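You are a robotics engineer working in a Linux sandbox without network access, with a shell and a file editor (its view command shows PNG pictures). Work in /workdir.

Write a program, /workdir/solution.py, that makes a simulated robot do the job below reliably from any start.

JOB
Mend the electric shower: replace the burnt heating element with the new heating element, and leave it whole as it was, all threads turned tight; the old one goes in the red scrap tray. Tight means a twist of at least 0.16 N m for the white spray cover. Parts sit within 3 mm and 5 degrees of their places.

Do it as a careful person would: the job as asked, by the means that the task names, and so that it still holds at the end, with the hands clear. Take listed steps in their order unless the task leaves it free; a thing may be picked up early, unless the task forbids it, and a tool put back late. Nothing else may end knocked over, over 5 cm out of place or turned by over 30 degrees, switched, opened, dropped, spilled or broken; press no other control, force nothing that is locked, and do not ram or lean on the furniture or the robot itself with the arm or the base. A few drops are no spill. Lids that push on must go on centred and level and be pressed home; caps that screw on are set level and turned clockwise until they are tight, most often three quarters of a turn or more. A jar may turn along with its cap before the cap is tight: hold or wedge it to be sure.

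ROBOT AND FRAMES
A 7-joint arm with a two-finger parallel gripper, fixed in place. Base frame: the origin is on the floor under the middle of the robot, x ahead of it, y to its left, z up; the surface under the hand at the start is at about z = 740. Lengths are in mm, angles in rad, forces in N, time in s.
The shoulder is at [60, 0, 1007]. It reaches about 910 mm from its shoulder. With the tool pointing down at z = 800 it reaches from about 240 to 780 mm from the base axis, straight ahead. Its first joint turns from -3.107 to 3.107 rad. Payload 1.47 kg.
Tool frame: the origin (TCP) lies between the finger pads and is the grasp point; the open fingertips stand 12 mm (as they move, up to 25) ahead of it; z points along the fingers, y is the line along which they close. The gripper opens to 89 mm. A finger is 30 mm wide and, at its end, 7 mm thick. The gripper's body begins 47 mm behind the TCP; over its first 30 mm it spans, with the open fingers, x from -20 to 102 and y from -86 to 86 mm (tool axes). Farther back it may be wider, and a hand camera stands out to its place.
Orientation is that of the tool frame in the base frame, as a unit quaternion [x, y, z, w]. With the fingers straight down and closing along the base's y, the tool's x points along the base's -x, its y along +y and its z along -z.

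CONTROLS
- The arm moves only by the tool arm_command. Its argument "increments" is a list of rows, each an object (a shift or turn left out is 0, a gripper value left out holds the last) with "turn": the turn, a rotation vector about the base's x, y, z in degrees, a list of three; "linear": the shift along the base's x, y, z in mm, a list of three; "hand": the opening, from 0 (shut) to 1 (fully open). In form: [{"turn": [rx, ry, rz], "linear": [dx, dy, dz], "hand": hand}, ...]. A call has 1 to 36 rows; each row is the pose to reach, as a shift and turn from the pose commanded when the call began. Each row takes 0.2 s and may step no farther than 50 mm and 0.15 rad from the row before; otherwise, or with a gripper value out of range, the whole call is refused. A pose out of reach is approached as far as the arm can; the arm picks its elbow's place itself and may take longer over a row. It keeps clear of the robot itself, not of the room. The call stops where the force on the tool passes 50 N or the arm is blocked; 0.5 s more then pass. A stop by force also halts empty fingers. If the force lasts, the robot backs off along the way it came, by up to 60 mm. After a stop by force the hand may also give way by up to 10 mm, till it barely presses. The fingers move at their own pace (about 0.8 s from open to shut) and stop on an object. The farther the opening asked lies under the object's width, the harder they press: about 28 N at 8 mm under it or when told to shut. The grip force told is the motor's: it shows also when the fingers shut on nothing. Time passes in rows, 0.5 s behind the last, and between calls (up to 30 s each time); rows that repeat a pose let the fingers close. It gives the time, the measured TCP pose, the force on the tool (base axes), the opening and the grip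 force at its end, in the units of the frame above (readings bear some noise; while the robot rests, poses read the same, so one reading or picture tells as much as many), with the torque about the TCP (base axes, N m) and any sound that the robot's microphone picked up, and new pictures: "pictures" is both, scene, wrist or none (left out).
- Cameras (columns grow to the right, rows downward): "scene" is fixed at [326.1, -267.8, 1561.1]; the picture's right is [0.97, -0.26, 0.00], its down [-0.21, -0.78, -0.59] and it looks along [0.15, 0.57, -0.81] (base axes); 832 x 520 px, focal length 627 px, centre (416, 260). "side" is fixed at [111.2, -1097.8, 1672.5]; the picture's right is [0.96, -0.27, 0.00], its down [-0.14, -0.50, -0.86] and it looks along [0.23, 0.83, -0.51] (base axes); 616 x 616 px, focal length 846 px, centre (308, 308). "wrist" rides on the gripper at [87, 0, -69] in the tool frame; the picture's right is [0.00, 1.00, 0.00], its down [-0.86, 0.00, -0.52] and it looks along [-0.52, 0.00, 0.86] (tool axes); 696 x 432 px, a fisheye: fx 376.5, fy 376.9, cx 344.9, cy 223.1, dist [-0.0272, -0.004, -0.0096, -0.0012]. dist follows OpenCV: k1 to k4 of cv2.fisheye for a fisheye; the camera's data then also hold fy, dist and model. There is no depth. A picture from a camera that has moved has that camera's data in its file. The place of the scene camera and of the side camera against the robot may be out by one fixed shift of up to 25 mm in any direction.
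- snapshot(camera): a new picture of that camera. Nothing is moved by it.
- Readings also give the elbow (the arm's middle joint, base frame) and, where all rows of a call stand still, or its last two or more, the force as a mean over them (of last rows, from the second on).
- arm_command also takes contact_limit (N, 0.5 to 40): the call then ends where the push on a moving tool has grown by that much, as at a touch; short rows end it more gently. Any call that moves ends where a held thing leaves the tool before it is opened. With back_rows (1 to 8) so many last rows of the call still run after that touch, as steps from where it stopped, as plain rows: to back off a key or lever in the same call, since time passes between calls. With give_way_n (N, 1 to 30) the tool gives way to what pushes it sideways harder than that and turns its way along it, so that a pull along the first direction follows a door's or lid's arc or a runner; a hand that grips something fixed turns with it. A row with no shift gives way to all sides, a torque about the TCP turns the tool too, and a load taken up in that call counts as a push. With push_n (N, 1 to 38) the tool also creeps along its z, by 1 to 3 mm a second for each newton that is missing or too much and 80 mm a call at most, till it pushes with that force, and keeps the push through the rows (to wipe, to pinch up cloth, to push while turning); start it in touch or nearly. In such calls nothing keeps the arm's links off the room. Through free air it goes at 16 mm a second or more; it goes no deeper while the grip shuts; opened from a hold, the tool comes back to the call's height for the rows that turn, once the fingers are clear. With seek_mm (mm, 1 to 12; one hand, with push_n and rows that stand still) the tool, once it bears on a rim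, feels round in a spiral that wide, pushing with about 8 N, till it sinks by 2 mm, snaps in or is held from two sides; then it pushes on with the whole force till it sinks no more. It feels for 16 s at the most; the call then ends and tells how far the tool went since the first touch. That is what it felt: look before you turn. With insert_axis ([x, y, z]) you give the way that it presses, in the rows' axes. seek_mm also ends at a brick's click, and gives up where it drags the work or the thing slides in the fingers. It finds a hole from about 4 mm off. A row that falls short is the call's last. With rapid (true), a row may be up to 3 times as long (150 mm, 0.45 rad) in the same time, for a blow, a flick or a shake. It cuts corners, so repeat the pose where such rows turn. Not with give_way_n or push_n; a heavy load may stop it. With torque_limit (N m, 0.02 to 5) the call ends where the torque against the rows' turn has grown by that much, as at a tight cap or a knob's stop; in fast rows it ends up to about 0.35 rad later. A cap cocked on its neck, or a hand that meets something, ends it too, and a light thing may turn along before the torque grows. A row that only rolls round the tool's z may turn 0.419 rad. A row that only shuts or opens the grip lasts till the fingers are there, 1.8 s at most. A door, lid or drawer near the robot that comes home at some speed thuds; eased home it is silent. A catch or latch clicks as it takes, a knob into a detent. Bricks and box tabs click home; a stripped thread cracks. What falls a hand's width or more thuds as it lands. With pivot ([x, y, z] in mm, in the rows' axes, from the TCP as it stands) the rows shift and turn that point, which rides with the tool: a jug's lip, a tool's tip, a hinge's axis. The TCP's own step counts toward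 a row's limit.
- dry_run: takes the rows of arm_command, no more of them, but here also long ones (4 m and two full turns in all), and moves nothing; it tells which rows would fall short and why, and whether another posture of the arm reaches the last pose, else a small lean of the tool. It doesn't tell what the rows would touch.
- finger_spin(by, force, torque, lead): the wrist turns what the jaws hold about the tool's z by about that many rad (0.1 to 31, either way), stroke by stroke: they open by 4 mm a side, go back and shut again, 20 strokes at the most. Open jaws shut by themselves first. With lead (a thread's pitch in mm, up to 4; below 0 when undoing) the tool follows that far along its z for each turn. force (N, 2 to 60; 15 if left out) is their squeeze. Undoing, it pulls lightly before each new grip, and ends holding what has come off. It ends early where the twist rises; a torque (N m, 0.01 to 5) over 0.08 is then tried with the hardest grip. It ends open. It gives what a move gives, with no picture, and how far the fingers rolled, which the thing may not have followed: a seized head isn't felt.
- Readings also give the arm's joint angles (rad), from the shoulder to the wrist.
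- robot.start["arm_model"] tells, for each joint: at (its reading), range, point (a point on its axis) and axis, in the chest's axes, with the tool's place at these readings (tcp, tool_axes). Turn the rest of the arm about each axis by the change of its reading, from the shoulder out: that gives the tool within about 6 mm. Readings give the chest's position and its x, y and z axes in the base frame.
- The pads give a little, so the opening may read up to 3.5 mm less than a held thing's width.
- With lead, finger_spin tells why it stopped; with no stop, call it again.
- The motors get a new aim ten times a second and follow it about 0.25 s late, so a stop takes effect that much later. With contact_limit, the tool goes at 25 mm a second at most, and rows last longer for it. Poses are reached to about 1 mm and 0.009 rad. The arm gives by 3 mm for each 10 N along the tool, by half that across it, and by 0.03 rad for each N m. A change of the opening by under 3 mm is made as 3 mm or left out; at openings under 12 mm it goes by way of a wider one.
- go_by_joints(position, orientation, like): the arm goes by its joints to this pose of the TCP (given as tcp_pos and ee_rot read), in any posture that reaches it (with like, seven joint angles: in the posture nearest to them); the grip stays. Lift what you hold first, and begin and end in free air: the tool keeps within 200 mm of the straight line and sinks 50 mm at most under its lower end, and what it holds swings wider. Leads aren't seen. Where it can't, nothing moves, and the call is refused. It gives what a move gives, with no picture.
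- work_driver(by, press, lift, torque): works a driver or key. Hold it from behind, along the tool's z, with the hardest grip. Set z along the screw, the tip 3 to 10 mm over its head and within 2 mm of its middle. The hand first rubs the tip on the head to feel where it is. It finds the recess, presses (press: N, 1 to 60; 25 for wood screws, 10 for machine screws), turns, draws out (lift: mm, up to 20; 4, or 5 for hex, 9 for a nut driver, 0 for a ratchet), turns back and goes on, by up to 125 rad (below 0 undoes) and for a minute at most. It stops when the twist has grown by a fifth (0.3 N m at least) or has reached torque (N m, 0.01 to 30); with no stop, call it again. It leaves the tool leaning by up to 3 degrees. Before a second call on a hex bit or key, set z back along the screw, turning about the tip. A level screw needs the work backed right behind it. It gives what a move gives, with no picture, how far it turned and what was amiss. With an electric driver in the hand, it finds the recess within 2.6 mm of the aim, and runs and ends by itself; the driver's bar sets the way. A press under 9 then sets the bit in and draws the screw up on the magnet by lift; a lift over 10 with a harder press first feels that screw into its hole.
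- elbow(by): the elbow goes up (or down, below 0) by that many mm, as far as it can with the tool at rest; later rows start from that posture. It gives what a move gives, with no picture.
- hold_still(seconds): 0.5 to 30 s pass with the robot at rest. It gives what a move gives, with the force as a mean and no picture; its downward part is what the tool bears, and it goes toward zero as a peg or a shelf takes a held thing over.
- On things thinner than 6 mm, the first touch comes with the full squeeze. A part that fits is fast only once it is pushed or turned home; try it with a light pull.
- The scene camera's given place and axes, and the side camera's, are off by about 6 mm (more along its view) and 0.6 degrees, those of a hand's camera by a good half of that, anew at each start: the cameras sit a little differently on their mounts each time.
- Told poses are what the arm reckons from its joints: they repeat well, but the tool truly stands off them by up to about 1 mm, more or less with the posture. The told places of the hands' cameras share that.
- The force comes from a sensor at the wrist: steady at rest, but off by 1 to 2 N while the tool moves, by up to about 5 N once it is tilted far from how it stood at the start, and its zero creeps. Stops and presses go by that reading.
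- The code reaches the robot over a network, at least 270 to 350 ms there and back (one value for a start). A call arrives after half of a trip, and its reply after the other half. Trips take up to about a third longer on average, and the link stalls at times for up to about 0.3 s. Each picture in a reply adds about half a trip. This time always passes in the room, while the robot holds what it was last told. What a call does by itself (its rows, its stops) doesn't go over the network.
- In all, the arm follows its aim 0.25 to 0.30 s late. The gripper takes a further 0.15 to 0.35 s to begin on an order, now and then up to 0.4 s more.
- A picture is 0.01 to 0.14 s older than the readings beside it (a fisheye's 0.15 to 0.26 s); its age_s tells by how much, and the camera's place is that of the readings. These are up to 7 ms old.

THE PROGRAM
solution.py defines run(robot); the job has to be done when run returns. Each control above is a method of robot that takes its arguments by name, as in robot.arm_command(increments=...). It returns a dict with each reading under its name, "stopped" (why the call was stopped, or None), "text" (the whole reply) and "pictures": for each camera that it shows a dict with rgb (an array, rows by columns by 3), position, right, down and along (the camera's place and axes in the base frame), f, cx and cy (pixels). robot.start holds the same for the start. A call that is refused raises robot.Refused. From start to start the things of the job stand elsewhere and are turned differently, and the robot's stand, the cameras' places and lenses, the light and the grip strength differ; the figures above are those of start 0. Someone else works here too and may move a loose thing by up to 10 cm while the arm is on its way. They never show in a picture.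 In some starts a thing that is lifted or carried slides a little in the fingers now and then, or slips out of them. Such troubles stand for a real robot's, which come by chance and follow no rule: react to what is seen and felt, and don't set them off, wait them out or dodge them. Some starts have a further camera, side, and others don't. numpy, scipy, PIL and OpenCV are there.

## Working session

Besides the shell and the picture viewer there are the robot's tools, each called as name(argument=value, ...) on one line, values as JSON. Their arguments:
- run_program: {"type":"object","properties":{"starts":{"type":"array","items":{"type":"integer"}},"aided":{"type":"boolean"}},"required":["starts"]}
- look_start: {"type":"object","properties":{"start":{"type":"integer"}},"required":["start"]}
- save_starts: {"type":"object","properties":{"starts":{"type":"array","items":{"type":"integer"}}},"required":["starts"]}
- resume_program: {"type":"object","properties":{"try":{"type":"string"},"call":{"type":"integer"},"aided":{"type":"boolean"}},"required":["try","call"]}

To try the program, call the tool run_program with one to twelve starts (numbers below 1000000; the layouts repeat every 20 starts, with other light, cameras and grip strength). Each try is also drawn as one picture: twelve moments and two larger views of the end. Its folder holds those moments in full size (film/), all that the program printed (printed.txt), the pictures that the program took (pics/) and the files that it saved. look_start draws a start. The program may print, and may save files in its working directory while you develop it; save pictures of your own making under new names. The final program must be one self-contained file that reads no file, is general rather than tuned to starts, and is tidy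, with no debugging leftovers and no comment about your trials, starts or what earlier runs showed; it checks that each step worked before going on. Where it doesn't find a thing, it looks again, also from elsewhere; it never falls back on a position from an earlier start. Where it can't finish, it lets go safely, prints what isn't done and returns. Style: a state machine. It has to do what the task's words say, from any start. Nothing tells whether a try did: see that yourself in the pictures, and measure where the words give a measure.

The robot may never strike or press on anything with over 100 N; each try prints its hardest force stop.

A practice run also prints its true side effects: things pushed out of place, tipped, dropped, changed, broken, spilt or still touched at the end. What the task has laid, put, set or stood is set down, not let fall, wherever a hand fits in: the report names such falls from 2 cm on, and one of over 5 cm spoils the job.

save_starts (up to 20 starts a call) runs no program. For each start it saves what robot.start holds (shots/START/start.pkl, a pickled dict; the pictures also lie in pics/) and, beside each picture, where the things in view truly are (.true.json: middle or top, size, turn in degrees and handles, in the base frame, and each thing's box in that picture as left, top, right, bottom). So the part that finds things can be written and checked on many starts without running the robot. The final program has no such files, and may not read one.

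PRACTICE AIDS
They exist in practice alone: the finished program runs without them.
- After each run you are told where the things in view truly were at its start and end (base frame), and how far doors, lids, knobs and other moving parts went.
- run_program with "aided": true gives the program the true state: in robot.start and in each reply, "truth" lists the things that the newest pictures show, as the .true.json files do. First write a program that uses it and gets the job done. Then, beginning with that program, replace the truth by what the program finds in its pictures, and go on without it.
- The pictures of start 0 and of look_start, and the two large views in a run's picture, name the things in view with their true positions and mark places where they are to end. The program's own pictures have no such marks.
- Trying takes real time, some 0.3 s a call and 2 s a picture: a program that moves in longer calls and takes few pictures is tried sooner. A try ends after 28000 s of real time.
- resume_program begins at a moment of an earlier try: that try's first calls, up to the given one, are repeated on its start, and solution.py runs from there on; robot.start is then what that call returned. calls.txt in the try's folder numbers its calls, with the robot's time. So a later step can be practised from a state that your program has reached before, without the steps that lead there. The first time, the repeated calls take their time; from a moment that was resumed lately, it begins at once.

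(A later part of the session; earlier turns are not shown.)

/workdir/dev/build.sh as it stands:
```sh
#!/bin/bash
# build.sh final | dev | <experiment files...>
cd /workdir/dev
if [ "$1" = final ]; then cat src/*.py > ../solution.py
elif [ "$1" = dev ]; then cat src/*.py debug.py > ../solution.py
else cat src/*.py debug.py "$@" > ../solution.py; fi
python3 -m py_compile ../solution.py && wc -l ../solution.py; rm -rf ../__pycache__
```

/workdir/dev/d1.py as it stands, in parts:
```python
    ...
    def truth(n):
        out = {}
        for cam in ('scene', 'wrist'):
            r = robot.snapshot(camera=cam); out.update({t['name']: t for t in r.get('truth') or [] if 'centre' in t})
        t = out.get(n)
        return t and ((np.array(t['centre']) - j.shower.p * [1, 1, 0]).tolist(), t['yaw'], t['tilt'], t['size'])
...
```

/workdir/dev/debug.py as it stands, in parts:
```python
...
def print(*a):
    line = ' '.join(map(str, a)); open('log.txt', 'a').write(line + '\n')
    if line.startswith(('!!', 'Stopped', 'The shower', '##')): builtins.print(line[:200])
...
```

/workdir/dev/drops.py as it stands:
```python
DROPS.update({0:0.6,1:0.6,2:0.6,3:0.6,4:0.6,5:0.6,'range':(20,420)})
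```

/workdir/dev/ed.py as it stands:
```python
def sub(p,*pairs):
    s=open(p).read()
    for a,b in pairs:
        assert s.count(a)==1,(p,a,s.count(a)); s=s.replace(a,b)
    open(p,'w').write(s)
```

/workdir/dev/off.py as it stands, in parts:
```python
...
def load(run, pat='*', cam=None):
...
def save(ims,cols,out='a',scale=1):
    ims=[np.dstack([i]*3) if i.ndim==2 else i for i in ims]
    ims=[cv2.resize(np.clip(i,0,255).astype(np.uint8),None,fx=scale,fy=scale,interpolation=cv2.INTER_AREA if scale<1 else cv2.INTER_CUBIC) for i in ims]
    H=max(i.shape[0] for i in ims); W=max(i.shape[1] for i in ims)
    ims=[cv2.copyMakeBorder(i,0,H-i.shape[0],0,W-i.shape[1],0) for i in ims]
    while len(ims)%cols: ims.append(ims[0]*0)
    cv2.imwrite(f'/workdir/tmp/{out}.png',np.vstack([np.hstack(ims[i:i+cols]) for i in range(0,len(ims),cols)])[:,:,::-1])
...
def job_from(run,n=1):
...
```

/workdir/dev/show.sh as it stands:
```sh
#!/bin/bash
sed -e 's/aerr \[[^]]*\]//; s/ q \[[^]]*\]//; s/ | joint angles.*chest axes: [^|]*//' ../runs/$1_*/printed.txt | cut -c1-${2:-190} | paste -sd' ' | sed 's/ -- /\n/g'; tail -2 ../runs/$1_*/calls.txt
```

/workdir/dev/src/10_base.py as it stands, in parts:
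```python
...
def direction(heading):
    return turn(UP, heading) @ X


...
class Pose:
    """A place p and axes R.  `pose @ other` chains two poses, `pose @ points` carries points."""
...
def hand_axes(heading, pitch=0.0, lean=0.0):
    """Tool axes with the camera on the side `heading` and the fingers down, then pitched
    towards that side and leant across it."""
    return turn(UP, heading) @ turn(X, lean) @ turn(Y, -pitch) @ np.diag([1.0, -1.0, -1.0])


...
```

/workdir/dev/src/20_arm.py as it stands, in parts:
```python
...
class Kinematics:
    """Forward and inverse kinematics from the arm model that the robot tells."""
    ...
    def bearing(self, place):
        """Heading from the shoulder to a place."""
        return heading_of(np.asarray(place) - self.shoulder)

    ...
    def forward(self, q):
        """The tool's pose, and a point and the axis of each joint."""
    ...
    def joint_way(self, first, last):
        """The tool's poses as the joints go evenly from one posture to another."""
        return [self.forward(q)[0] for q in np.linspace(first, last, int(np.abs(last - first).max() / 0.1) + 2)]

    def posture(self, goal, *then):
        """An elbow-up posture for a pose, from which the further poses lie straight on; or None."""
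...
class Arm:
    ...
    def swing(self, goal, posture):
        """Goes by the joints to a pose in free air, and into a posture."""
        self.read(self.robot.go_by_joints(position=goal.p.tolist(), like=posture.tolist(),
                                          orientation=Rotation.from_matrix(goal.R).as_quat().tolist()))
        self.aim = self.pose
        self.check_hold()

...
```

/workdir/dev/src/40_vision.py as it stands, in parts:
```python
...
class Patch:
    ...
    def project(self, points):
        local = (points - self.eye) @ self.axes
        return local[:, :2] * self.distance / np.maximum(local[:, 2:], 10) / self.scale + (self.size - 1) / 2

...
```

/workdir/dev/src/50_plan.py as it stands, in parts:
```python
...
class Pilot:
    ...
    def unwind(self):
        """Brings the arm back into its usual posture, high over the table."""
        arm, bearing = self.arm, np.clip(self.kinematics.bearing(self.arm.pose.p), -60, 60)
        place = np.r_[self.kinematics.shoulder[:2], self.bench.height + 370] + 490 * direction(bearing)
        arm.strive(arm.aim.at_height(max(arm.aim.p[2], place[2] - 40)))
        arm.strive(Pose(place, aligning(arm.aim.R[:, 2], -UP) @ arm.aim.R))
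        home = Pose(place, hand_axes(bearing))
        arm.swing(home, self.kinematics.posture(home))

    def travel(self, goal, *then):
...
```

run_program(starts=[449,420,423,424,428,430,431,433,435,439], aided=true)

```text
start 449: the program ran to its end; ended at 719 s after 298 calls; force stops 0; side effects: none; picture: runs/044_start449/film.png
truly, at the start (base frame, mm): new heating element middle [541.0, 152.0, 749.0], turned 85.0 degrees; white spray cover middle [570.0, 50.0, 850.0], turned -90.0 degrees; red scrap tray top [626.0, -150.0, 744.0], turned -75.0 degrees
truly, at the end (base frame, mm): new heating element middle [570.0, 50.0, 838.0], turned 88.0 degrees; white spray cover middle [570.0, 50.0, 850.0], turned 180.0 degrees; burnt heating element middle [632.0, -161.0, 753.0], turned 6.0 degrees; red scrap tray top [626.0, -150.0, 744.0], turned -75.0 degrees; element board middle [510.0, 240.0, 749.0], turned -90.0 degrees; red scrap tray middle [626.0, -150.0, 754.0], turned -75.0 degrees; leaflet middle [785.0, 385.0, 873.0], turned -91.0 degrees
The shower is mended.

start 420: the program ran to its end; ended at 880 s after 369 calls; force stops 0; side effects: none; picture: runs/044_start420/film.png
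truly, at the start (base frame, mm): new heating element middle [483.0, 226.0, 754.0], turned -98.0 degrees; white spray cover middle [570.0, 150.0, 850.0], turned -90.0 degrees; red scrap tray top [458.0, 16.0, 744.0], turned -60.0 degrees; red scrap tray middle [458.0, 16.0, 754.0], turned -60.0 degrees
truly, at the end (base frame, mm): new heating element middle [570.0, 150.0, 838.0], turned 89.0 degrees; white spray cover middle [570.0, 150.0, 850.0], turned 174.0 degrees; burnt heating element middle [460.0, 8.0, 753.0], turned 30.0 degrees; red scrap tray top [458.0, 16.0, 744.0], turned -60.0 degrees; red scrap tray middle [458.0, 16.0, 754.0], turned -60.0 degrees; element board middle [510.0, 340.0, 749.0], turned -90.0 degrees; leaflet middle [778.0, 399.0, 873.0], turned -81.0 degrees
!! 3 plug: it found no way there; nothing moved | p [ 460. -282. 1110.] op 20 call 189
!! 3 pick: the new heating element has moved | p [324. -33. 875.] op 89 call 218
The shower is mended.

start 423: the program ran to its end; ended at 749 s after 316 calls; force stops 0; side effects: none; picture: runs/044_start423/film.png
truly, at the start (base frame, mm): new heating element middle [578.0, 621.0, 749.0], turned 125.0 degrees; white spray cover middle [570.0, 400.0, 850.0], turned -90.0 degrees; red scrap tray top [397.0, 313.0, 744.0], turned -105.0 degrees; red scrap tray middle [397.0, 313.0, 754.0], turned -105.0 degrees
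truly, at the end (base frame, mm): new heating element middle [570.0, 400.0, 838.0], turned 92.0 degrees; white spray cover middle [570.0, 400.0, 850.0], turned 144.0 degrees; burnt heating element middle [398.0, 321.0, 753.0], turned 167.0 degrees; red scrap tray top [397.0, 313.0, 744.0], turned -105.0 degrees; red scrap tray middle [397.0, 313.0, 754.0], turned -105.0 degrees; element board middle [510.0, 590.0, 749.0], turned -90.0 degrees; leaflet middle [829.0, 517.0, 873.0], turned -85.0 degrees
The shower is mended.

start 424: the program ran to its end; ended at 696 s after 305 calls; force stops 0; side effects: none; picture: runs/044_start424/film.png
truly, at the start (base frame, mm): new heating element middle [449.0, -140.0, 749.0], turned 102.0 degrees; white spray cover middle [570.0, -350.0, 850.0], turned -90.0 degrees; red scrap tray top [448.0, -526.0, 744.0], turned -101.0 degrees
truly, at the end (base frame, mm): new heating element middle [570.0, -350.0, 838.0], turned 90.0 degrees; white spray cover middle [570.0, -350.0, 850.0], turned -141.0 degrees; burnt heating element middle [453.0, -514.0, 753.0], turned 169.0 degrees; red scrap tray top [448.0, -526.0, 744.0], turned -101.0 degrees; element board middle [510.0, -160.0, 749.0], turned -90.0 degrees; red scrap tray middle [448.0, -526.0, 754.0], turned -101.0 degrees; leaflet middle [763.0, -21.0, 873.0], turned -96.0 degrees
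!! 5 set_on: the part has slipped from the fingers | p [ 571. -349.  993.] op 22 call 241
The shower is mended.

start 428: the program ran to its end; ended at 730 s after 314 calls; force stops 0; side effects: none; picture: runs/044_start428/film.png
truly, at the start (base frame, mm): new heating element middle [472.0, 357.0, 749.0], turned 151.0 degrees; white spray cover middle [570.0, 350.0, 850.0], turned -90.0 degrees; red scrap tray top [593.0, 170.0, 744.0], turned -79.0 degrees
truly, at the end (base frame, mm): new heating element middle [570.0, 350.0, 838.0], turned 89.0 degrees; white spray cover middle [570.0, 350.0, 850.0], turned 153.0 degrees; burnt heating element middle [597.0, 166.0, 753.0], turned 12.0 degrees; red scrap tray top [593.0, 171.0, 744.0], turned -79.0 degrees; red scrap tray middle [593.0, 171.0, 754.0], turned -79.0 degrees; element board middle [510.0, 540.0, 749.0], turned -90.0 degrees; leaflet middle [827.0, 621.0, 873.0], turned -80.0 degrees
The shower is mended.

start 430: the program ran to its end; ended at 699 s after 307 calls; force stops 0; side effects: none; picture: runs/044_start430/film.png
truly, at the start (base frame, mm): new heating element middle [525.0, 455.0, 749.0], turned -87.0 degrees; white spray cover middle [570.0, 350.0, 850.0], turned -90.0 degrees; red scrap tray top [402.0, 239.0, 744.0], turned -116.0 degrees; red scrap tray middle [402.0, 239.0, 754.0], turned -116.0 degrees
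truly, at the end (base frame, mm): new heating element middle [570.0, 350.0, 838.0], turned 92.0 degrees; white spray cover middle [570.0, 350.0, 850.0], turned 149.0 degrees; burnt heating element middle [410.0, 232.0, 753.0], turned 54.0 degrees; red scrap tray top [402.0, 239.0, 744.0], turned -116.0 degrees; red scrap tray middle [402.0, 239.0, 754.0], turned -116.0 degrees; element board middle [510.0, 540.0, 749.0], turned -90.0 degrees; leaflet middle [806.0, 634.0, 873.0], turned -89.0 degrees
The shower is mended.

start 431: the program ran to its end; ended at 733 s after 312 calls; force stops 0; side effects: none; picture: runs/044_start431/film.png
truly, at the start (base frame, mm): new heating element middle [444.0, 453.0, 749.0], turned 71.0 degrees; white spray cover middle [570.0, 300.0, 850.0], turned -90.0 degrees; red scrap tray top [461.0, 107.0, 744.0], turned -122.0 degrees; red scrap tray middle [461.0, 107.0, 754.0], turned -122.0 degrees
truly, at the end (base frame, mm): new heating element middle [570.0, 300.0, 838.0], turned 88.0 degrees; white spray cover middle [570.0, 300.0, 850.0], turned 156.0 degrees; burnt heating element middle [466.0, 116.0, 753.0], turned 148.0 degrees; red scrap tray top [461.0, 107.0, 744.0], turned -122.0 degrees; element board middle [510.0, 490.0, 749.0], turned -90.0 degrees; red scrap tray middle [461.0, 107.0, 754.0], turned -122.0 degrees; leaflet middle [831.0, 429.0, 873.0], turned -83.0 degrees
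The shower is mended.

start 433: the program ran to its end; ended at 700 s after 310 calls; force stops 0; side effects: none; picture: runs/044_start433/film.png
truly, at the start (base frame, mm): new heating element middle [604.0, 521.0, 749.0], turned -71.0 degrees; white spray cover middle [570.0, 350.0, 850.0], turned -90.0 degrees; red scrap tray top [419.0, 161.0, 744.0], turned -111.0 degrees; red scrap tray middle [419.0, 161.0, 754.0], turned -111.0 degrees
truly, at the end (base frame, mm): white spray cover middle [570.0, 350.0, 850.0], turned 152.0 degrees; burnt heating element middle [419.0, 167.0, 753.0], turned 162.0 degrees; red scrap tray top [419.0, 161.0, 744.0], turned -111.0 degrees; leaflet middle [779.0, 471.0, 873.0], turned -82.0 degrees; element board middle [510.0, 540.0, 749.0], turned -90.0 degrees; red scrap tray middle [419.0, 161.0, 754.0], turned -111.0 degrees
The shower is mended.

start 435: the program ran to its end; ended at 652 s after 289 calls; force stops 0; side effects: none; picture: runs/044_start435/film.png
truly, at the start (base frame, mm): new heating element middle [473.0, 317.0, 749.0], turned -19.0 degrees; white spray cover middle [570.0, 300.0, 850.0], turned -90.0 degrees; red scrap tray top [509.0, 115.0, 744.0], turned -99.0 degrees
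truly, at the end (base frame, mm): new heating element middle [570.0, 300.0, 838.0], turned 91.0 degrees; white spray cover middle [570.0, 300.0, 850.0], turned 151.0 degrees; burnt heating element middle [514.0, 114.0, 753.0], turned 85.0 degrees; red scrap tray top [509.0, 115.0, 744.0], turned -99.0 degrees; red scrap tray middle [509.0, 115.0, 754.0], turned -99.0 degrees; element board middle [510.0, 490.0, 749.0], turned -90.0 degrees; leaflet middle [879.0, 538.0, 873.0], turned -92.0 degrees
The shower is mended.

start 439: the program ran to its end; ended at 704 s after 312 calls; force stops 0; side effects: none; picture: runs/044_start439/film.png
truly, at the start (base frame, mm): new heating element middle [464.0, 341.0, 749.0], turned -61.0 degrees; white spray cover middle [570.0, 250.0, 850.0], turned -90.0 degrees; red scrap tray top [425.0, 50.0, 744.0], turned -110.0 degrees
truly, at the end (base frame, mm): new heating element middle [570.0, 250.0, 838.0], turned 89.0 degrees; white spray cover middle [570.0, 250.0, 850.0], turned 156.0 degrees; burnt heating element middle [426.0, 58.0, 753.0], turned 161.0 degrees; red scrap tray top [425.0, 50.0, 744.0], turned -110.0 degrees; element board middle [510.0, 440.0, 749.0], turned -90.0 degrees; red scrap tray middle [425.0, 50.0, 754.0], turned -110.0 degrees; leaflet middle [808.0, 478.0, 873.0], turned -79.0 degrees
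!! 1 park: the part has slipped from the fingers | p [300. 529. 831.] op 39 call 109
The shower is mended.
```

```bash
cd /workdir/runs; grep -B12 -A22 "found no way" 044_start420/log.txt | cut -c1-170; echo ----; grep -A16 "^!! 5" 044_start424/log.txt | cut -c1-170; echo ----; sed -n '/== plug/,/== pick blue/p' 044_start433/log.txt | cut -c1-170
```

```text
   release new heating element [ 367.5 -200.5  768.8] T 0.0
== locate new t=412 call 172
   measure 27 new heating element at [ 379.5 -188.9  749.6] tilt 90.0 err [0.5 0.1 0.6] (yaw -51.0 tilt 90) agree [0.81 0.57]
   examined 30 new heating element at [ 379.5 -188.9  749.6] tilt 90.0 err [0.5 0.1 0.6] (yaw -51.0 tilt 90) agree [0.81 0.57]
== pick new t=424 call 178
   grasp [ 355.83 -207.57  768.91] pitch 55 heading 38 38 20 cost -2.0 feel ready
   measure 30 new heating element at [ 379.2 -189.4  749.6] tilt 90.0 err [ 0.2 -0.4  0.6] (yaw -51.0 tilt 90) agree [0.75 0.63]
   grasp [ 355.59 -208.3   768.91] pitch 55 heading 39 38 20 cost -2.0 feel ready
   touch -0.6 [ 356.  -208.7  765.9] F [-0.3 -0.6  0.4]
   shut 20.5 gf 28.1 p [ 355.8 -208.3  768.2]
== plug new t=452 call 187
   UNWIND [ 355.3 -208.1  808.1] [ 0.51 -1.31 -1.84  2.59 -0.62  0.7  -1.41]
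!! 3 plug: it found no way there; nothing moved | p [ 460. -282. 1110.] op 20 call 189
   q [ 1.25 -0.41 -1.55  1.55 -0.41  1.6  -0.99] ['plug', 'travel', 'unwind', 'swing', 'call', '_answer']
== recover new t=460 call 189
== park new t=462 call 190
   parking [300.  -50.  740.6] heading 98 pitch 55
   touch -0.5 [304.3 -79.7 768.4] F [-0.6  0.2  0. ]
   release new heating element [304.3 -79.7 768.4] T -0.05
== locate new t=480 call 197
   measure 31 new heating element at [301.4 -49.1 749.6] tilt 90.0 err [ 0.4 -0.1  0.6] (yaw 8.0 tilt 90) agree [0.68 0.52]
   examined 34 new heating element at [301.4 -49.1 749.6] tilt 90.0 err [ 0.4 -0.1  0.6] (yaw 8.0 tilt 90) agree [0.68 0.52]
== pick new t=495 call 203
   grasp [305.18 -79.13 768.91] pitch 55 heading 97 38 20 cost -2.0 feel ready
   measure 34 new heating element None truth ([293.0, 29.0, 749.0], 1.0, 90) agree [0. 0.]
   measure 35 new heating element at [292.7  29.5 749.6] tilt 90.0 err [-0.3  0.5  0.6] (yaw 1.0 tilt 90) agree [0.73 0.55]
   examined 38 new heating element at [292.7  29.5 749.6] tilt 90.0 err [-0.3  0.5  0.6] (yaw 1.0 tilt 90) agree [0.73 0.55]
   measure 38 new heating element at [292.6  29.5 749.6] tilt 90.0 err [-0.4  0.5  0.6] (yaw 1.0 tilt 90) agree [0.71 0.61]
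   examined 41 new heating element at [292.6  29.5 749.6] tilt 90.0 err [-0.4  0.5  0.6] (yaw 1.0 tilt 90) agree [0.71 0.61]
!! 3 pick: the new heating element has moved | p [324. -33. 875.] op 89 call 218
   q [-0.39 -0.43  0.11  2.72  0.28  1.07  0.64] ['pick', 'approach']
== recover new t=543 call 218
   release new heating element [323.6 -32.7 874.8] T -0.01
== locate new t=552 call 221
   measure 41 new heating element at [292.5  29.3 749.6] tilt 90.0 err [-0.5  0.3  0.6] (yaw 1.0 tilt 90) agree [0.68 0.63]
----
!! 5 set_on: the part has slipped from the fingers | p [ 571. -349.  993.] op 22 call 241
   q [-0.34  0.55 -0.38  1.25  0.2   1.38 -0.71] ['set_on', 'travel', '_drop_trace', 'trace', 'check_hold']
    : [236.9, -83.1, 1232.0] | joints allow a turn about the tool's z of: [4.014, -2.443] | 
== recover spray t=550 call 241
   release spray cover [ 570.7 -349.2  993. ] T 0.0
== locate spray t=556 call 244
   examined 39 spray cover at [ 569.7 -350.   855.7] tilt 0.3 err [-0.3 -0.  -0.3] (yaw -148.0 tilt 0) agree [0.98]
== tighten spray t=566 call 250
   measure 39 spray cover at [ 570.1 -350.2  855.8] tilt 0.3 err [ 0.1 -0.2 -0.2] (yaw -148.0 tilt 0) 
   tight at (1.3755706391791818, -1) -0.22
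   release spray cover [ 569.8 -350.5  908. ] T 0.29
== inspect spray t=692 call 303
   inspect (array([ 0.03,  0.21, -0.29]), 0.25682039848905514)
The shower is mended.
----
== plug new t=421 call 179
   tap True [550.9 385.9 867.7] aimed [550.64 385.71 859.52] F [-0.7 -0.1  1.2] 
   touch 0.2 [550.9 385.9 867.7] F [-0.7 -0.1  1.2]
   pins 31 (array([-0.08,  0.66,  0.  ]), array([17.16,  0.66, 58.05])) [0.59] ([569.0, 350.0, 855.0], 2)
   holes [-0.5  -0.22  0.  ]
   tap True [551.2 348.6 872.9] aimed [551.32 348.83 872.2 ] F [-0.1  0.2  0.5] 
   tap False [551.5 349.3 869.6] aimed [551.2 348.6 865.9] F [-2.3 -0.9  4.8] 
   release new heating element [551.5 349.3 869.6] T 0.02
== press new t=458 call 195
   touch 1.4 [570.6 350.  890.6] F [-1.  -0.1  0.8]
   HEARD  snap t 474.6 call 201 [571.  349.8 889.2]
   bear 18 [571.  349.8 889.2] F [-3.57 -1.74 13.78] 
   bear 37 [571.  349.7 889.2] F [-4.   -1.89 31.91] 
   OFF [ -5.   -3.7 -24.7] [2.16 2.13 6.44]
   touch 0.1 [570.2 349.3 889.3] F [-1.1 -0.1  0.5]
== pick blue t=487 call 208
```

```bash
cd /workdir/dev; cat > u1.py <<'E'
from off import *
import re
j=job_from('044_start420'); k=j.arm.kinematics
def show(q):
    p=k.forward(q)[0]; bearing=np.clip(k.bearing(p.p),-60,60); home=Pose(p.p,hand_axes(bearing)); h=k.posture(home)
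    way=np.array([w.p for w in k.joint_way(q,h)]); print(q,h,'dev %.0f sink %.0f'%(np.linalg.norm(way-p.p,axis=1).max(),p.p[2]-way[:,2].min()))
show(np.array([1.25,-0.41,-1.55,1.55,-0.41,1.6,-0.99]))
E
OMP_NUM_THREADS=1 python3 u1.py; grep -h -A1 UNWIND ../runs/04[34]_*/log.txt | grep -v "^--" | cut -c1-100 | head -50
```

```text
[ 1.25 -0.41 -1.55  1.55 -0.41  1.6  -0.99] [-0.62  0.05  0.    1.57 -0.    1.52  0.  ] dev 89 sink 0
   UNWIND [494.7  55.3 837.1] [ 2.01 -1.08 -1.92  1.83 -0.25  1.38 -1.97]
   unwound [ 0.16  0.05 -0.04  1.57  0.    1.52  0.01]
   UNWIND [539.7 -20.7 836.6] [ 1.98 -1.36 -1.77  1.52 -0.5   1.62 -1.86]
   unwound [ 0.23  0.06 -0.28  1.57  0.01  1.52 -0.01]
   UNWIND [ 400.  -149.3  835.2] [ 0.78 -0.27 -1.22  2.56 -0.39  0.71 -0.13]
   unwound [-0.31  0.06 -0.1   1.57  0.01  1.52 -0.01]
   UNWIND [548.6  26.3 890. ] [ 1.23  0.45 -1.29  2.07  0.53  1.    0.77]
   unwound [ 0.08  0.05 -0.03  1.57 -0.    1.52  0.  ]
   UNWIND [ 477.3 -100.3  879.8] [ 1.29 -0.21 -1.51  2.32 -0.27  0.86 -0.94]
   unwound [-0.17  0.05 -0.07  1.57  0.    1.52 -0.  ]
   UNWIND [567.6 118.7 949.7] [ 1.31  0.48 -1.27  1.84  0.49  1.19  0.81]
   unwound [ 0.28  0.05 -0.06  1.57  0.    1.52  0.  ]
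   UNWIND [547.3 138.5 887.5] [ 1.22  0.37 -1.02  2.01  0.39  0.96  0.87]
   unwound [ 0.37  0.05 -0.09  1.57  0.01  1.52 -0.  ]
   UNWIND [459.3 -14.9 886.6] [ 1.32 -0.49 -1.3   2.39 -0.58  0.97 -0.68]
   unwound [ 0.01  0.05 -0.06  1.57  0.01  1.52 -0.01]
   UNWIND [469.2  41.8 844.8] [ 1.54 -0.29 -1.68  2.48  0.53  0.68 -1.97]
   unwound [ 0.3   0.05 -0.21  1.57  0.01  1.52 -0.01]
   UNWIND [569.6 249.5 949.1] [ 1.42  0.86 -1.41  1.59  0.86  1.45 -0.07]
   unwound [ 0.52  0.05 -0.06  1.57  0.    1.52  0.  ]
   UNWIND [463.7   4.6 844.4] [ 1.7  -0.99 -1.74  2.1  -0.46  1.25 -1.83]
   unwound [ 0.28  0.06 -0.28  1.57  0.02  1.52 -0.02]
   UNWIND [505.4 203.6 889.8] [ 1.41  0.3  -1.04  2.07  0.32  0.94  0.93]
   unwound [ 0.48  0.05 -0.06  1.57  0.    1.52 -0.01]
   UNWIND [ 355.3 -208.1  808.1] [ 0.51 -1.31 -1.84  2.59 -0.62  0.7  -1.41]
!! 3 plug: it found no way there; nothing moved | p [ 460. -282. 1110.] op 20 call 189
   UNWIND [293.6  -1.6 808.7] [ 0.92 -0.59 -1.7   2.76  0.18  0.96 -2.33]
   unwound [ 0.04  0.05 -0.06  1.57  0.01  1.52 -0.01]
   UNWIND [384.5 348.2 885.9] [ 2.66 -0.6  -1.7   2.1  -0.7   1.07 -0.65]
   unwound [ 0.82  0.05  0.    1.57 -0.    1.52  0.  ]
   UNWIND [449.9  66.  885.2] [-1.73  0.37  1.93  2.42 -0.44  0.91 -0.8 ]
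   unwound [ 0.15  0.06  0.02  1.57 -0.    1.52  0.  ]
   UNWIND [ 537.3 -330.4 1054.9] [ 0.51 -0.06 -1.1   2.03 -0.1   0.6   0.07]
   unwound [-0.48  0.05 -0.13  1.57  0.    1.52 -0.  ]
   UNWIND [412.1 231.  844.6] [ 2.24 -0.84 -1.79  2.17 -0.3   1.05 -1.77]
   unwound [ 0.61  0.06 -0.03  1.56  0.    1.52 -0.  ]
```

```bash
cd /workdir/dev; sed -n '185,192p' ../runs/044_start420/calls.txt; cat > exp.py <<'E'
def run(robot):
    import pickle
    print(robot.start['joint angles'], robot.start['tcp_pos'])
    k = Kinematics(ST)
    p = np.array(robot.start['tcp_pos']); b = k.bearing(p); q = np.array(robot.start['joint angles'])
    def go(name, pose, like):
        try:
            r = robot.go_by_joints(position=pose.p.tolist(), orientation=Rotation.from_matrix(pose.R).as_quat().tolist(), like=list(map(float, like)))
            builtins.print(name, 'ok', np.round(r['joint angles'], 2)); return True
        except robot.Refused as e: builtins.print(name, 'refused', e)
    home = Pose(p, hand_axes(b)); h = k.posture(home); mid = (q + h) / 2
    far = Pose(p + 70 * direction(b), hand_axes(b)); side = Pose(p, hand_axes(b + 60))
    for name, pose, like in (('direct', home, h), ('far', far, k.posture(far)), ('mid', k.forward(mid)[0], mid), ('side', side, k.posture(side))):
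        if go(name, pose, like): break
    go('home', home, h)
E
python3 - <<'E'
import pickle
d=pickle.load(open('/workdir/runs/044_start420/bench01.pkl','rb'))['start']
import numpy as np
def plain(x): return {k:plain(v) for k,v in x.items()} if isinstance(x,dict) else np.asarray(x).tolist()
open('/workdir/dev/exp.py','a').write('ST = %r\n'%plain(d))
E
./build.sh exp.py
```

```text
185 448.3 s arm_command
186 450.4 s arm_command
187 451.9 s arm_command
188 456.4 s arm_command
189 459.5 s arm_command
190 461.7 s arm_command
191 468.5 s arm_command
192 470.4 s arm_command
1829 ../solution.py
```

resume_program(try="044_start420", call=189)

```text
start 420: the program ran to its end; ended at 465 s after 4 calls; force stops 0; side effects: shower element is still touched; picture: runs/045_start420/film.png
truly, at the start (base frame, mm): new heating element middle [483.0, 226.0, 754.0], turned -98.0 degrees; white spray cover middle [570.0, 150.0, 850.0], turned -90.0 degrees; red scrap tray top [458.0, 16.0, 744.0], turned -60.0 degrees; red scrap tray middle [458.0, 16.0, 754.0], turned -60.0 degrees
truly, at the end (base frame, mm): new heating element middle [462.0, -284.0, 1074.0], turned -127.0 degrees; blue chamber cup middle [559.0, -149.0, 771.0], turned -90.0 degrees; white spray cover middle [320.0, 411.0, 787.0], turned 164.0 degrees; burnt heating element middle [460.0, 8.0, 753.0], turned 30.0 degrees; red scrap tray top [458.0, 16.0, 744.0], turned -60.0 degrees
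direct refused it found no way there; nothing moved
far refused it found no way there; nothing moved
mid ok [ 0.29 -0.18 -0.75  1.56 -0.2   1.56 -0.5 ]
home ok [-0.6   0.05 -0.02  1.57  0.    1.52 -0.  ]
```

```bash
cd /workdir/dev; python3 - <<'E'
from ed import sub
sub('src/50_plan.py',('''        arm.swing(home, self.kinematics.posture(home))
''','''        posture = self.kinematics.posture(home)
        try:
            arm.swing(home, posture)
        except arm.robot.Refused:
            halfway = (arm.joints + posture) / 2
            arm.swing(self.kinematics.forward(halfway)[0], halfway)
            arm.swing(home, posture)
'''))
E
echo "DROPS.update({0:0.5,1:0.6,2:0.6,3:0.6,4:0.6,5:0.5,'range':(10,300)})" > drops.py; ./build.sh drops.py
```

```text
1820 ../solution.py
```

run_program(starts=[461,462,465,466,468,473,475,479], aided=true)

```text
start 461: the program ran to its end; ended at 1495 s after 604 calls; force stops 0; side effects: shower cover on the floor; picture: runs/046_start461/film.png
truly, at the start (base frame, mm): new heating element middle [618.0, 488.0, 749.0], turned 41.0 degrees; white spray cover middle [570.0, 350.0, 850.0], turned -90.0 degrees; red scrap tray top [441.0, 206.0, 744.0], turned -123.0 degrees; red scrap tray middle [441.0, 206.0, 754.0], turned -123.0 degrees
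truly, at the end (base frame, mm): new heating element middle [618.0, 488.0, 749.0], turned 41.0 degrees; blue chamber cup middle [570.0, 350.0, 841.0], turned -90.0 degrees; white spray cover middle [191.0, 818.0, 50.0], turned -88.0 degrees; red scrap tray top [441.0, 206.0, 744.0], turned -123.0 degrees; element board middle [510.0, 540.0, 749.0], turned -90.0 degrees
## drop 0 at [-71.  -0. 270.] -> (array([-417.,  425., -688.]), 154)
!! 0 park: the part has slipped from the fingers (test) | p [ 427.  350. 1010.] op 52 call 84
!! 0 locate: the spray cover was not found | p [294. 542. 989.] op 89 call 207
!! 0 locate: the spray cover was not found | p [293. 541. 988.] op 89 call 339
!! 0 locate: the spray cover was not found | p [618. 253. 988.] op 89 call 472
!! 0 locate: the spray cover was not found | p [303. 537. 988.] op 89 call 601
Stopped: the spray cover was not found.  Not done: taking the spray cover off; taking the blue cup off; putting the burnt heating element into the scrap tray; plugging the new heating element in; putt

start 462: the program ran to its end; ended at 997 s after 443 calls; force stops 0; side effects: none; picture: runs/046_start462/film.png
truly, at the start (base frame, mm): new heating element middle [470.0, 303.0, 749.0], turned -178.0 degrees; white spray cover middle [570.0, 250.0, 850.0], turned -90.0 degrees; red scrap tray top [484.0, 68.0, 744.0], turned -55.0 degrees
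truly, at the end (base frame, mm): new heating element middle [570.0, 250.0, 838.0], turned -91.0 degrees; white spray cover middle [570.0, 250.0, 850.0], turned 45.0 degrees; burnt heating element middle [488.0, 66.0, 753.0], turned 35.0 degrees; red scrap tray top [484.0, 68.0, 744.0], turned -55.0 degrees; red scrap tray middle [484.0, 68.0, 754.0], turned -55.0 degrees; element board middle [510.0, 440.0, 749.0], turned -90.0 degrees; leaflet middle [843.0, 412.0, 873.0], turned -79.0 degrees
## drop 0 at [  1.  -0. 269.] -> (array([-20., -14., 108.]), 18)
!! 0 park: the part has slipped from the fingers (test) | p [ 520.  302. 1009.] op 52 call 94
## drop 1 at [  0.   0. 183.] -> (array([  0.,   0., 102.]), 0)
!! 1 park: the part has slipped from the fingers (test) | p [570. 210. 951.] op 62 call 135
## drop 3 at [-133.   45.  188.] -> (array([-147.,   11.,    9.]), 90)
!! 3 plug: the part has slipped from the fingers (test) | p [465. 293. 928.] op 32 call 232
## drop 5 at [-175.  183.  275.] -> (array([-210.,  211.,   47.]), 0)
!! 5 set_on: the part has slipped from the fingers (test) | p [ 445.  381. 1015.] op 52 call 362
The shower is mended.

start 465: the program ran to its end; ended at 1157 s after 518 calls; force stops 0; side effects: none; picture: runs/046_start465/film.png
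truly, at the start (base frame, mm): new heating element middle [432.0, 463.0, 749.0], turned 164.0 degrees; white spray cover middle [570.0, 250.0, 850.0], turned -90.0 degrees; red scrap tray top [531.0, -6.0, 744.0], turned -58.0 degrees; red scrap tray middle [531.0, -6.0, 754.0], turned -58.0 degrees
truly, at the end (base frame, mm): new heating element middle [570.0, 250.0, 838.0], turned 91.0 degrees; white spray cover middle [570.0, 250.0, 850.0], turned 146.0 degrees; burnt heating element middle [530.0, -9.0, 753.0], turned -148.0 degrees; red scrap tray top [531.0, -8.0, 744.0], turned -58.0 degrees; element board middle [510.0, 440.0, 749.0], turned -90.0 degrees; red scrap tray middle [531.0, -8.0, 754.0], turned -58.0 degrees; leaflet middle [818.0, 508.0, 873.0], turned -97.0 degrees
## drop 0 at [-156.   -0.  270.] -> (array([-257.,   43.,   46.]), 0)
!! 0 park: the part has slipped from the fingers (test) | p [ 352.  249. 1010.] op 52 call 91
## drop 1 at [  0.   0. 183.] -> (array([ -0.,   1., 101.]), 0)
!! 1 park: the part has slipped from the fingers (test) | p [555. 213. 951.] op 62 call 120
## drop 2 at [-22. -73. 189.] -> (array([-164., -210.,    8.]), 90)
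!! 2 scrap: the part has slipped from the fingers (test) | p [525. 104. 949.] op 31 call 163
## drop 3 at [-204.  242.  187.] -> (array([-295.,  194.,    8.]), 90)
!! 3 plug: the part has slipped from the fingers (test) | p [389. 484. 926.] op 32 call 251
## drop 4 at [-170. -400.  155.] -> (array([-165., -462.,   24.]), 90)
!! 4 set_on: the part has slipped from the fingers (test) | p [ 400. -151.  956.] op 62 call 359
## drop 5 at [-257.   42.  131.] -> (array([-269.,   27.,   46.]), 0)
!! 5 pick: the part has slipped from the fingers (test) | p [313. 291. 885.] op 52 call 445
The shower is mended.

start 466: the program ran to its end; ended at 818 s after 353 calls; force stops 0; side effects: none; picture: runs/046_start466/film.png
truly, at the start (base frame, mm): new heating element middle [434.0, 400.0, 749.0], turned -102.0 degrees; white spray cover middle [570.0, 250.0, 850.0], turned -90.0 degrees; red scrap tray top [527.0, 59.0, 744.0], turned -125.0 degrees; element board middle [510.0, 440.0, 749.0], turned -90.0 degrees
truly, at the end (base frame, mm): new heating element middle [570.0, 250.0, 838.0], turned 90.0 degrees; white spray cover middle [570.0, 250.0, 850.0], turned 160.0 degrees; burnt heating element middle [531.0, 54.0, 753.0], turned 59.0 degrees; red scrap tray top [524.0, 55.0, 744.0], turned -124.0 degrees; red scrap tray middle [524.0, 55.0, 754.0], turned -124.0 degrees; element board middle [510.0, 440.0, 749.0], turned -90.0 degrees; leaflet middle [853.0, 424.0, 873.0], turned -91.0 degrees
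## drop 1 at [  3. -38. 210.] -> (array([  68., -114.,   24.]), 90)
!! 1 park: the part has slipped from the fingers (test) | p [579. 137. 950.] op 62 call 110
## drop 5 at [-150. -361.  177.] -> (array([-149., -362.,   46.]), 0)
!! 5 set_on: the part has slipped from the fingers (test) | p [ 420. -110.  983.] op 52 call 280
The shower is mended.

start 468: the program ran to its end; ended at 576 s after 253 calls; force stops 0; side effects: none; picture: runs/046_start468/film.png
truly, at the start (base frame, mm): new heating element middle [472.0, 357.0, 749.0], turned 151.0 degrees; white spray cover middle [570.0, 350.0, 850.0], turned -90.0 degrees; red scrap tray top [593.0, 170.0, 744.0], turned -79.0 degrees; red scrap tray middle [593.0, 170.0, 754.0], turned -79.0 degrees
truly, at the end (base frame, mm): new heating element middle [472.0, 357.0, 749.0], turned 151.0 degrees; blue chamber cup middle [570.0, 350.0, 841.0], turned -90.0 degrees; white spray cover middle [579.0, -147.0, 787.0], turned -76.0 degrees; red scrap tray top [593.0, 170.0, 744.0], turned -79.0 degrees; red scrap tray middle [593.0, 170.0, 754.0], turned -79.0 degrees
## drop 0 at [-112. -180.  270.] -> (array([  14., -483.,   49.]), 179)
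!! 0 park: the part has slipped from the fingers (test) | p [ 420.  110. 1010.] op 52 call 91
!! 0 pick: the spray cover has moved | p [596. -15. 832.] op 89 call 136
!! 0 pick: the spray cover has moved | p [ 588. -222.  988.] op 89 call 154
!! 0 pick: the spray cover has moved | p [ 602. -188.  988.] op 89 call 174
!! 0 pick: the grip missed the spray cover | p [598. -65. 798.] op 0 call 198
!! 0 pick: the spray cover has moved | p [601. -31. 833.] op 89 call 212
!! 0 pick: the spray cover has moved | p [ 596. -185.  988.] op 89 call 239
!! 0 pick: the spray cover has moved | p [596. -30. 833.] op 89 call 250
Stopped: the spray cover has moved.  Not done: taking the spray cover off; taking the blue cup off; putting the burnt heating element into the scrap tray; plugging the new heating element in; putting

start 473: the program ran to its end; ended at 918 s after 415 calls; force stops 0; side effects: none; picture: runs/046_start473/film.png
truly, at the start (base frame, mm): new heating element middle [604.0, 521.0, 749.0], turned -71.0 degrees; white spray cover middle [570.0, 350.0, 850.0], turned -90.0 degrees; red scrap tray top [419.0, 161.0, 744.0], turned -111.0 degrees
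truly, at the end (base frame, mm): white spray cover middle [570.0, 350.0, 850.0], turned 150.0 degrees; burnt heating element middle [420.0, 159.0, 753.0], turned 159.0 degrees; red scrap tray top [419.0, 161.0, 744.0], turned -111.0 degrees; leaflet middle [779.0, 471.0, 873.0], turned -82.0 degrees; element board middle [510.0, 540.0, 749.0], turned -90.0 degrees; red scrap tray middle [419.0, 161.0, 754.0], turned -111.0 degrees
## drop 1 at [   6. -149.  210.] -> (array([   9., -187.,   30.]), 0)
!! 1 park: the part has slipped from the fingers (test) | p [578. 127. 951.] op 62 call 115
## drop 2 at [-115. -154.  217.] -> (array([-334., -154.,    8.]), 90)
!! 2 scrap: the part has slipped from the fingers (test) | p [433. 166. 966.] op 31 call 157
## drop 3 at [ 14. 163.  69.] -> (array([ 30., 164.,  11.]), 94)
!! 3 pick: the part has slipped from the fingers (test) | p [584. 515. 810.] op 32 call 222
The shower is mended.

start 475: the program ran to its end; ended at 698 s after 298 calls; force stops 0; side effects: none; picture: runs/046_start475/film.png
truly, at the start (base frame, mm): new heating element middle [473.0, 317.0, 749.0], turned -19.0 degrees; white spray cover middle [570.0, 300.0, 850.0], turned -90.0 degrees; red scrap tray top [509.0, 115.0, 744.0], turned -99.0 degrees
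truly, at the end (base frame, mm): new heating element middle [479.0, 314.0, 749.0], turned -24.0 degrees; blue chamber cup middle [570.0, 300.0, 841.0], turned -90.0 degrees; white spray cover middle [274.0, 355.0, 787.0], turned -61.0 degrees; red scrap tray top [509.0, 115.0, 744.0], turned -99.0 degrees; element board middle [510.0, 490.0, 749.0], turned -90.0 degrees; red scrap tray middle [509.0, 115.0, 754.0], turned -99.0 degrees
## drop 0 at [-84.  70. 269.] -> (array([-313.,   53.,   48.]), 175)
!! 0 park: the part has slipped from the fingers (test) | p [ 431.  416. 1010.] op 52 call 94
!! 0 pick: the spray cover has moved | p [149. 317. 833.] op 88 call 192
!! 0 pick: the spray cover has moved | p [145. 376. 833.] op 88 call 204
!! 0 pick: the spray cover has moved | p [142. 345. 834.] op 88 call 218
!! 0 pick: the spray cover has moved | p [143. 349. 833.] op 88 call 229
!! 0 pick: the grip missed the spray cover | p [191. 340. 799.] op 0 call 247
!! 0 pick: the spray cover has moved | p [154. 367. 834.] op 88 call 275
!! 0 pick: the spray cover has moved | p [333. 362. 985.] op 88 call 295
Stopped: the spray cover has moved.  Not done: taking the spray cover off; taking the blue cup off; putting the burnt heating element into the scrap tray; plugging the new heating element in; putting

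start 479: the program ran to its end; ended at 1387 s after 612 calls; force stops 0; side effects: none; picture: runs/046_start479/film.png
truly, at the start (base frame, mm): new heating element middle [464.0, 341.0, 749.0], turned -61.0 degrees; white spray cover middle [570.0, 250.0, 850.0], turned -90.0 degrees; red scrap tray top [425.0, 50.0, 744.0], turned -110.0 degrees
truly, at the end (base frame, mm): new heating element middle [570.0, 250.0, 838.0], turned 91.0 degrees; white spray cover middle [592.0, -22.0, 787.0], turned 146.0 degrees; burnt heating element middle [426.0, 59.0, 753.0], turned 160.0 degrees; red scrap tray top [425.0, 50.0, 744.0], turned -110.0 degrees; red scrap tray middle [425.0, 50.0, 754.0], turned -110.0 degrees; element board middle [510.0, 440.0, 749.0], turned -90.0 degrees; leaflet middle [808.0, 478.0, 873.0], turned -79.0 degrees
## drop 1 at [-27.  28. 210.] -> (array([-218.,  252.,   25.]), 90)
!! 1 park: the part has slipped from the fingers (test) | p [489. 333. 950.] op 62 call 102
## drop 3 at [-122.   82.   42.] -> (array([-104.,   88.,    9.]), 90)
!! 3 pick: the part has slipped from the fingers (test) | p [448. 330. 809.] op 32 call 246
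!! 3 park: the part has slipped from the fingers | p [382. 313. 893.] op 0 call 265
!! 3 pick: the part has slipped from the fingers | p [294. 341. 808.] op 0 call 291
!! 4 pick: the grip missed the blue cup | p [300. 530. 796.] op 0 call 349
## drop 4 at [-193.  260.   82.] -> (array([-195.,  259.,   31.]), 0)
!! 4 pick: the part has slipped from the fingers (test) | p [378. 509. 835.] op 62 call 377
## drop 5 at [  17. -137.  274.] -> (array([  36., -280.,   48.]), 180)
!! 5 set_on: the part has slipped from the fingers (test) | p [ 578.  180. 1015.] op 52 call 430
!! 5 pick: the spray cover has moved | p [632. -92. 985.] op 89 call 492
!! 5 pick: the spray cover has moved | p [638. -82. 985.] op 89 call 509
!! 5 pick: the grip missed the spray cover | p [660. -67. 834.] op 0 call 534
!! 5 pick: the spray cover has moved | p [650. -40. 906.] op 88 call 552
!! 5 pick: the spray cover has moved | p [645.  58. 893.] op 88 call 572
!! 5 pick: something is in the way | p [666. -62. 894.] op 58 call 588
!! 5 pick: the spray cover has moved | p [636.  81. 843.] op 88 call 609
Stopped: the spray cover has moved.  Not done: screwing the spray cover on tight
```

```bash
cd /workdir/runs; grep -H "slipped" */log.txt */printed.txt 2>/dev/null | grep -v "(test)" | sed 's/the part has slipped from the fingers//; s/\/log.txt//; s/\/printed.txt//' | sort -u | cut -c1-110 | tail -40; cd ../dev; python3 - <<'E'
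from off import *
vs=[v for v in load('046_start468') if 'examine' in v.name and 'white spray cover' in v.truth][:3]+[v for v in load('040_start18',[19,20,21])]
ims=[]
for v in vs:
    t=v.truth.get('white spray cover'); print(v.name,t and (t['centre'],t['tilt'],t['size']))
    x,y=np.clip(v.project(np.array(t['centre'],float)).astype(int),[130,130],[566,302]); ims.append(v.rgb[y-130:y+130,x-130:x+130])
save(ims,6,scale=0.9)
E
```

```text
036_start6:!! 4 set_on:  | p [642. 144. 951.] op 0 call 222
037_start10:!! 0 park:  | p [ 526.  352. 1010.] op 0 call 93
037_start15:!! 0 park:  | p [ 545.  321. 1010.] op 0 call 89
037_start15:!! 5 pick:  | p [320. 511. 885.] op 0 call 243
040_start12:!! 4 park:  | p [323. 471. 941.] op 22 call 260
040_start19:!! 3 park:  | p [464. 321. 814.] op 0 call 229
043_start425:!! 3 pick:  | p [437. 483. 806.] op 0 call 157
043_start427:!! 1 park:  | p [361. 470. 831.] op 39 call 104
044_start424:!! 5 set_on:  | p [ 571. -349.  993.] op 22 call 241
044_start439:!! 1 park:  | p [300. 529. 831.] op 39 call 109
046_start479:!! 3 park:  | p [382. 313. 893.] op 0 call 265
046_start479:!! 3 pick:  | p [294. 341. 808.] op 0 call 291
016_locate-examine ([583.0, -134.0, 787.0], 180, [113.0, 113.0, 95.0])
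017_locate-examine ([583.0, -134.0, 787.0], 180, [113.0, 113.0, 95.0])
018_locate-examine ([583.0, -134.0, 787.0], 180, [113.0, 113.0, 95.0])
019_locate-examine ([294.0, 151.0, 790.0], 152, [113.0, 113.0, 95.0])
020_locate-examine ([294.0, 151.0, 790.0], 152, [113.0, 113.0, 95.0])
021_locate-examine ([294.0, 151.0, 790.0], 152, [113.0, 113.0, 95.0])
```

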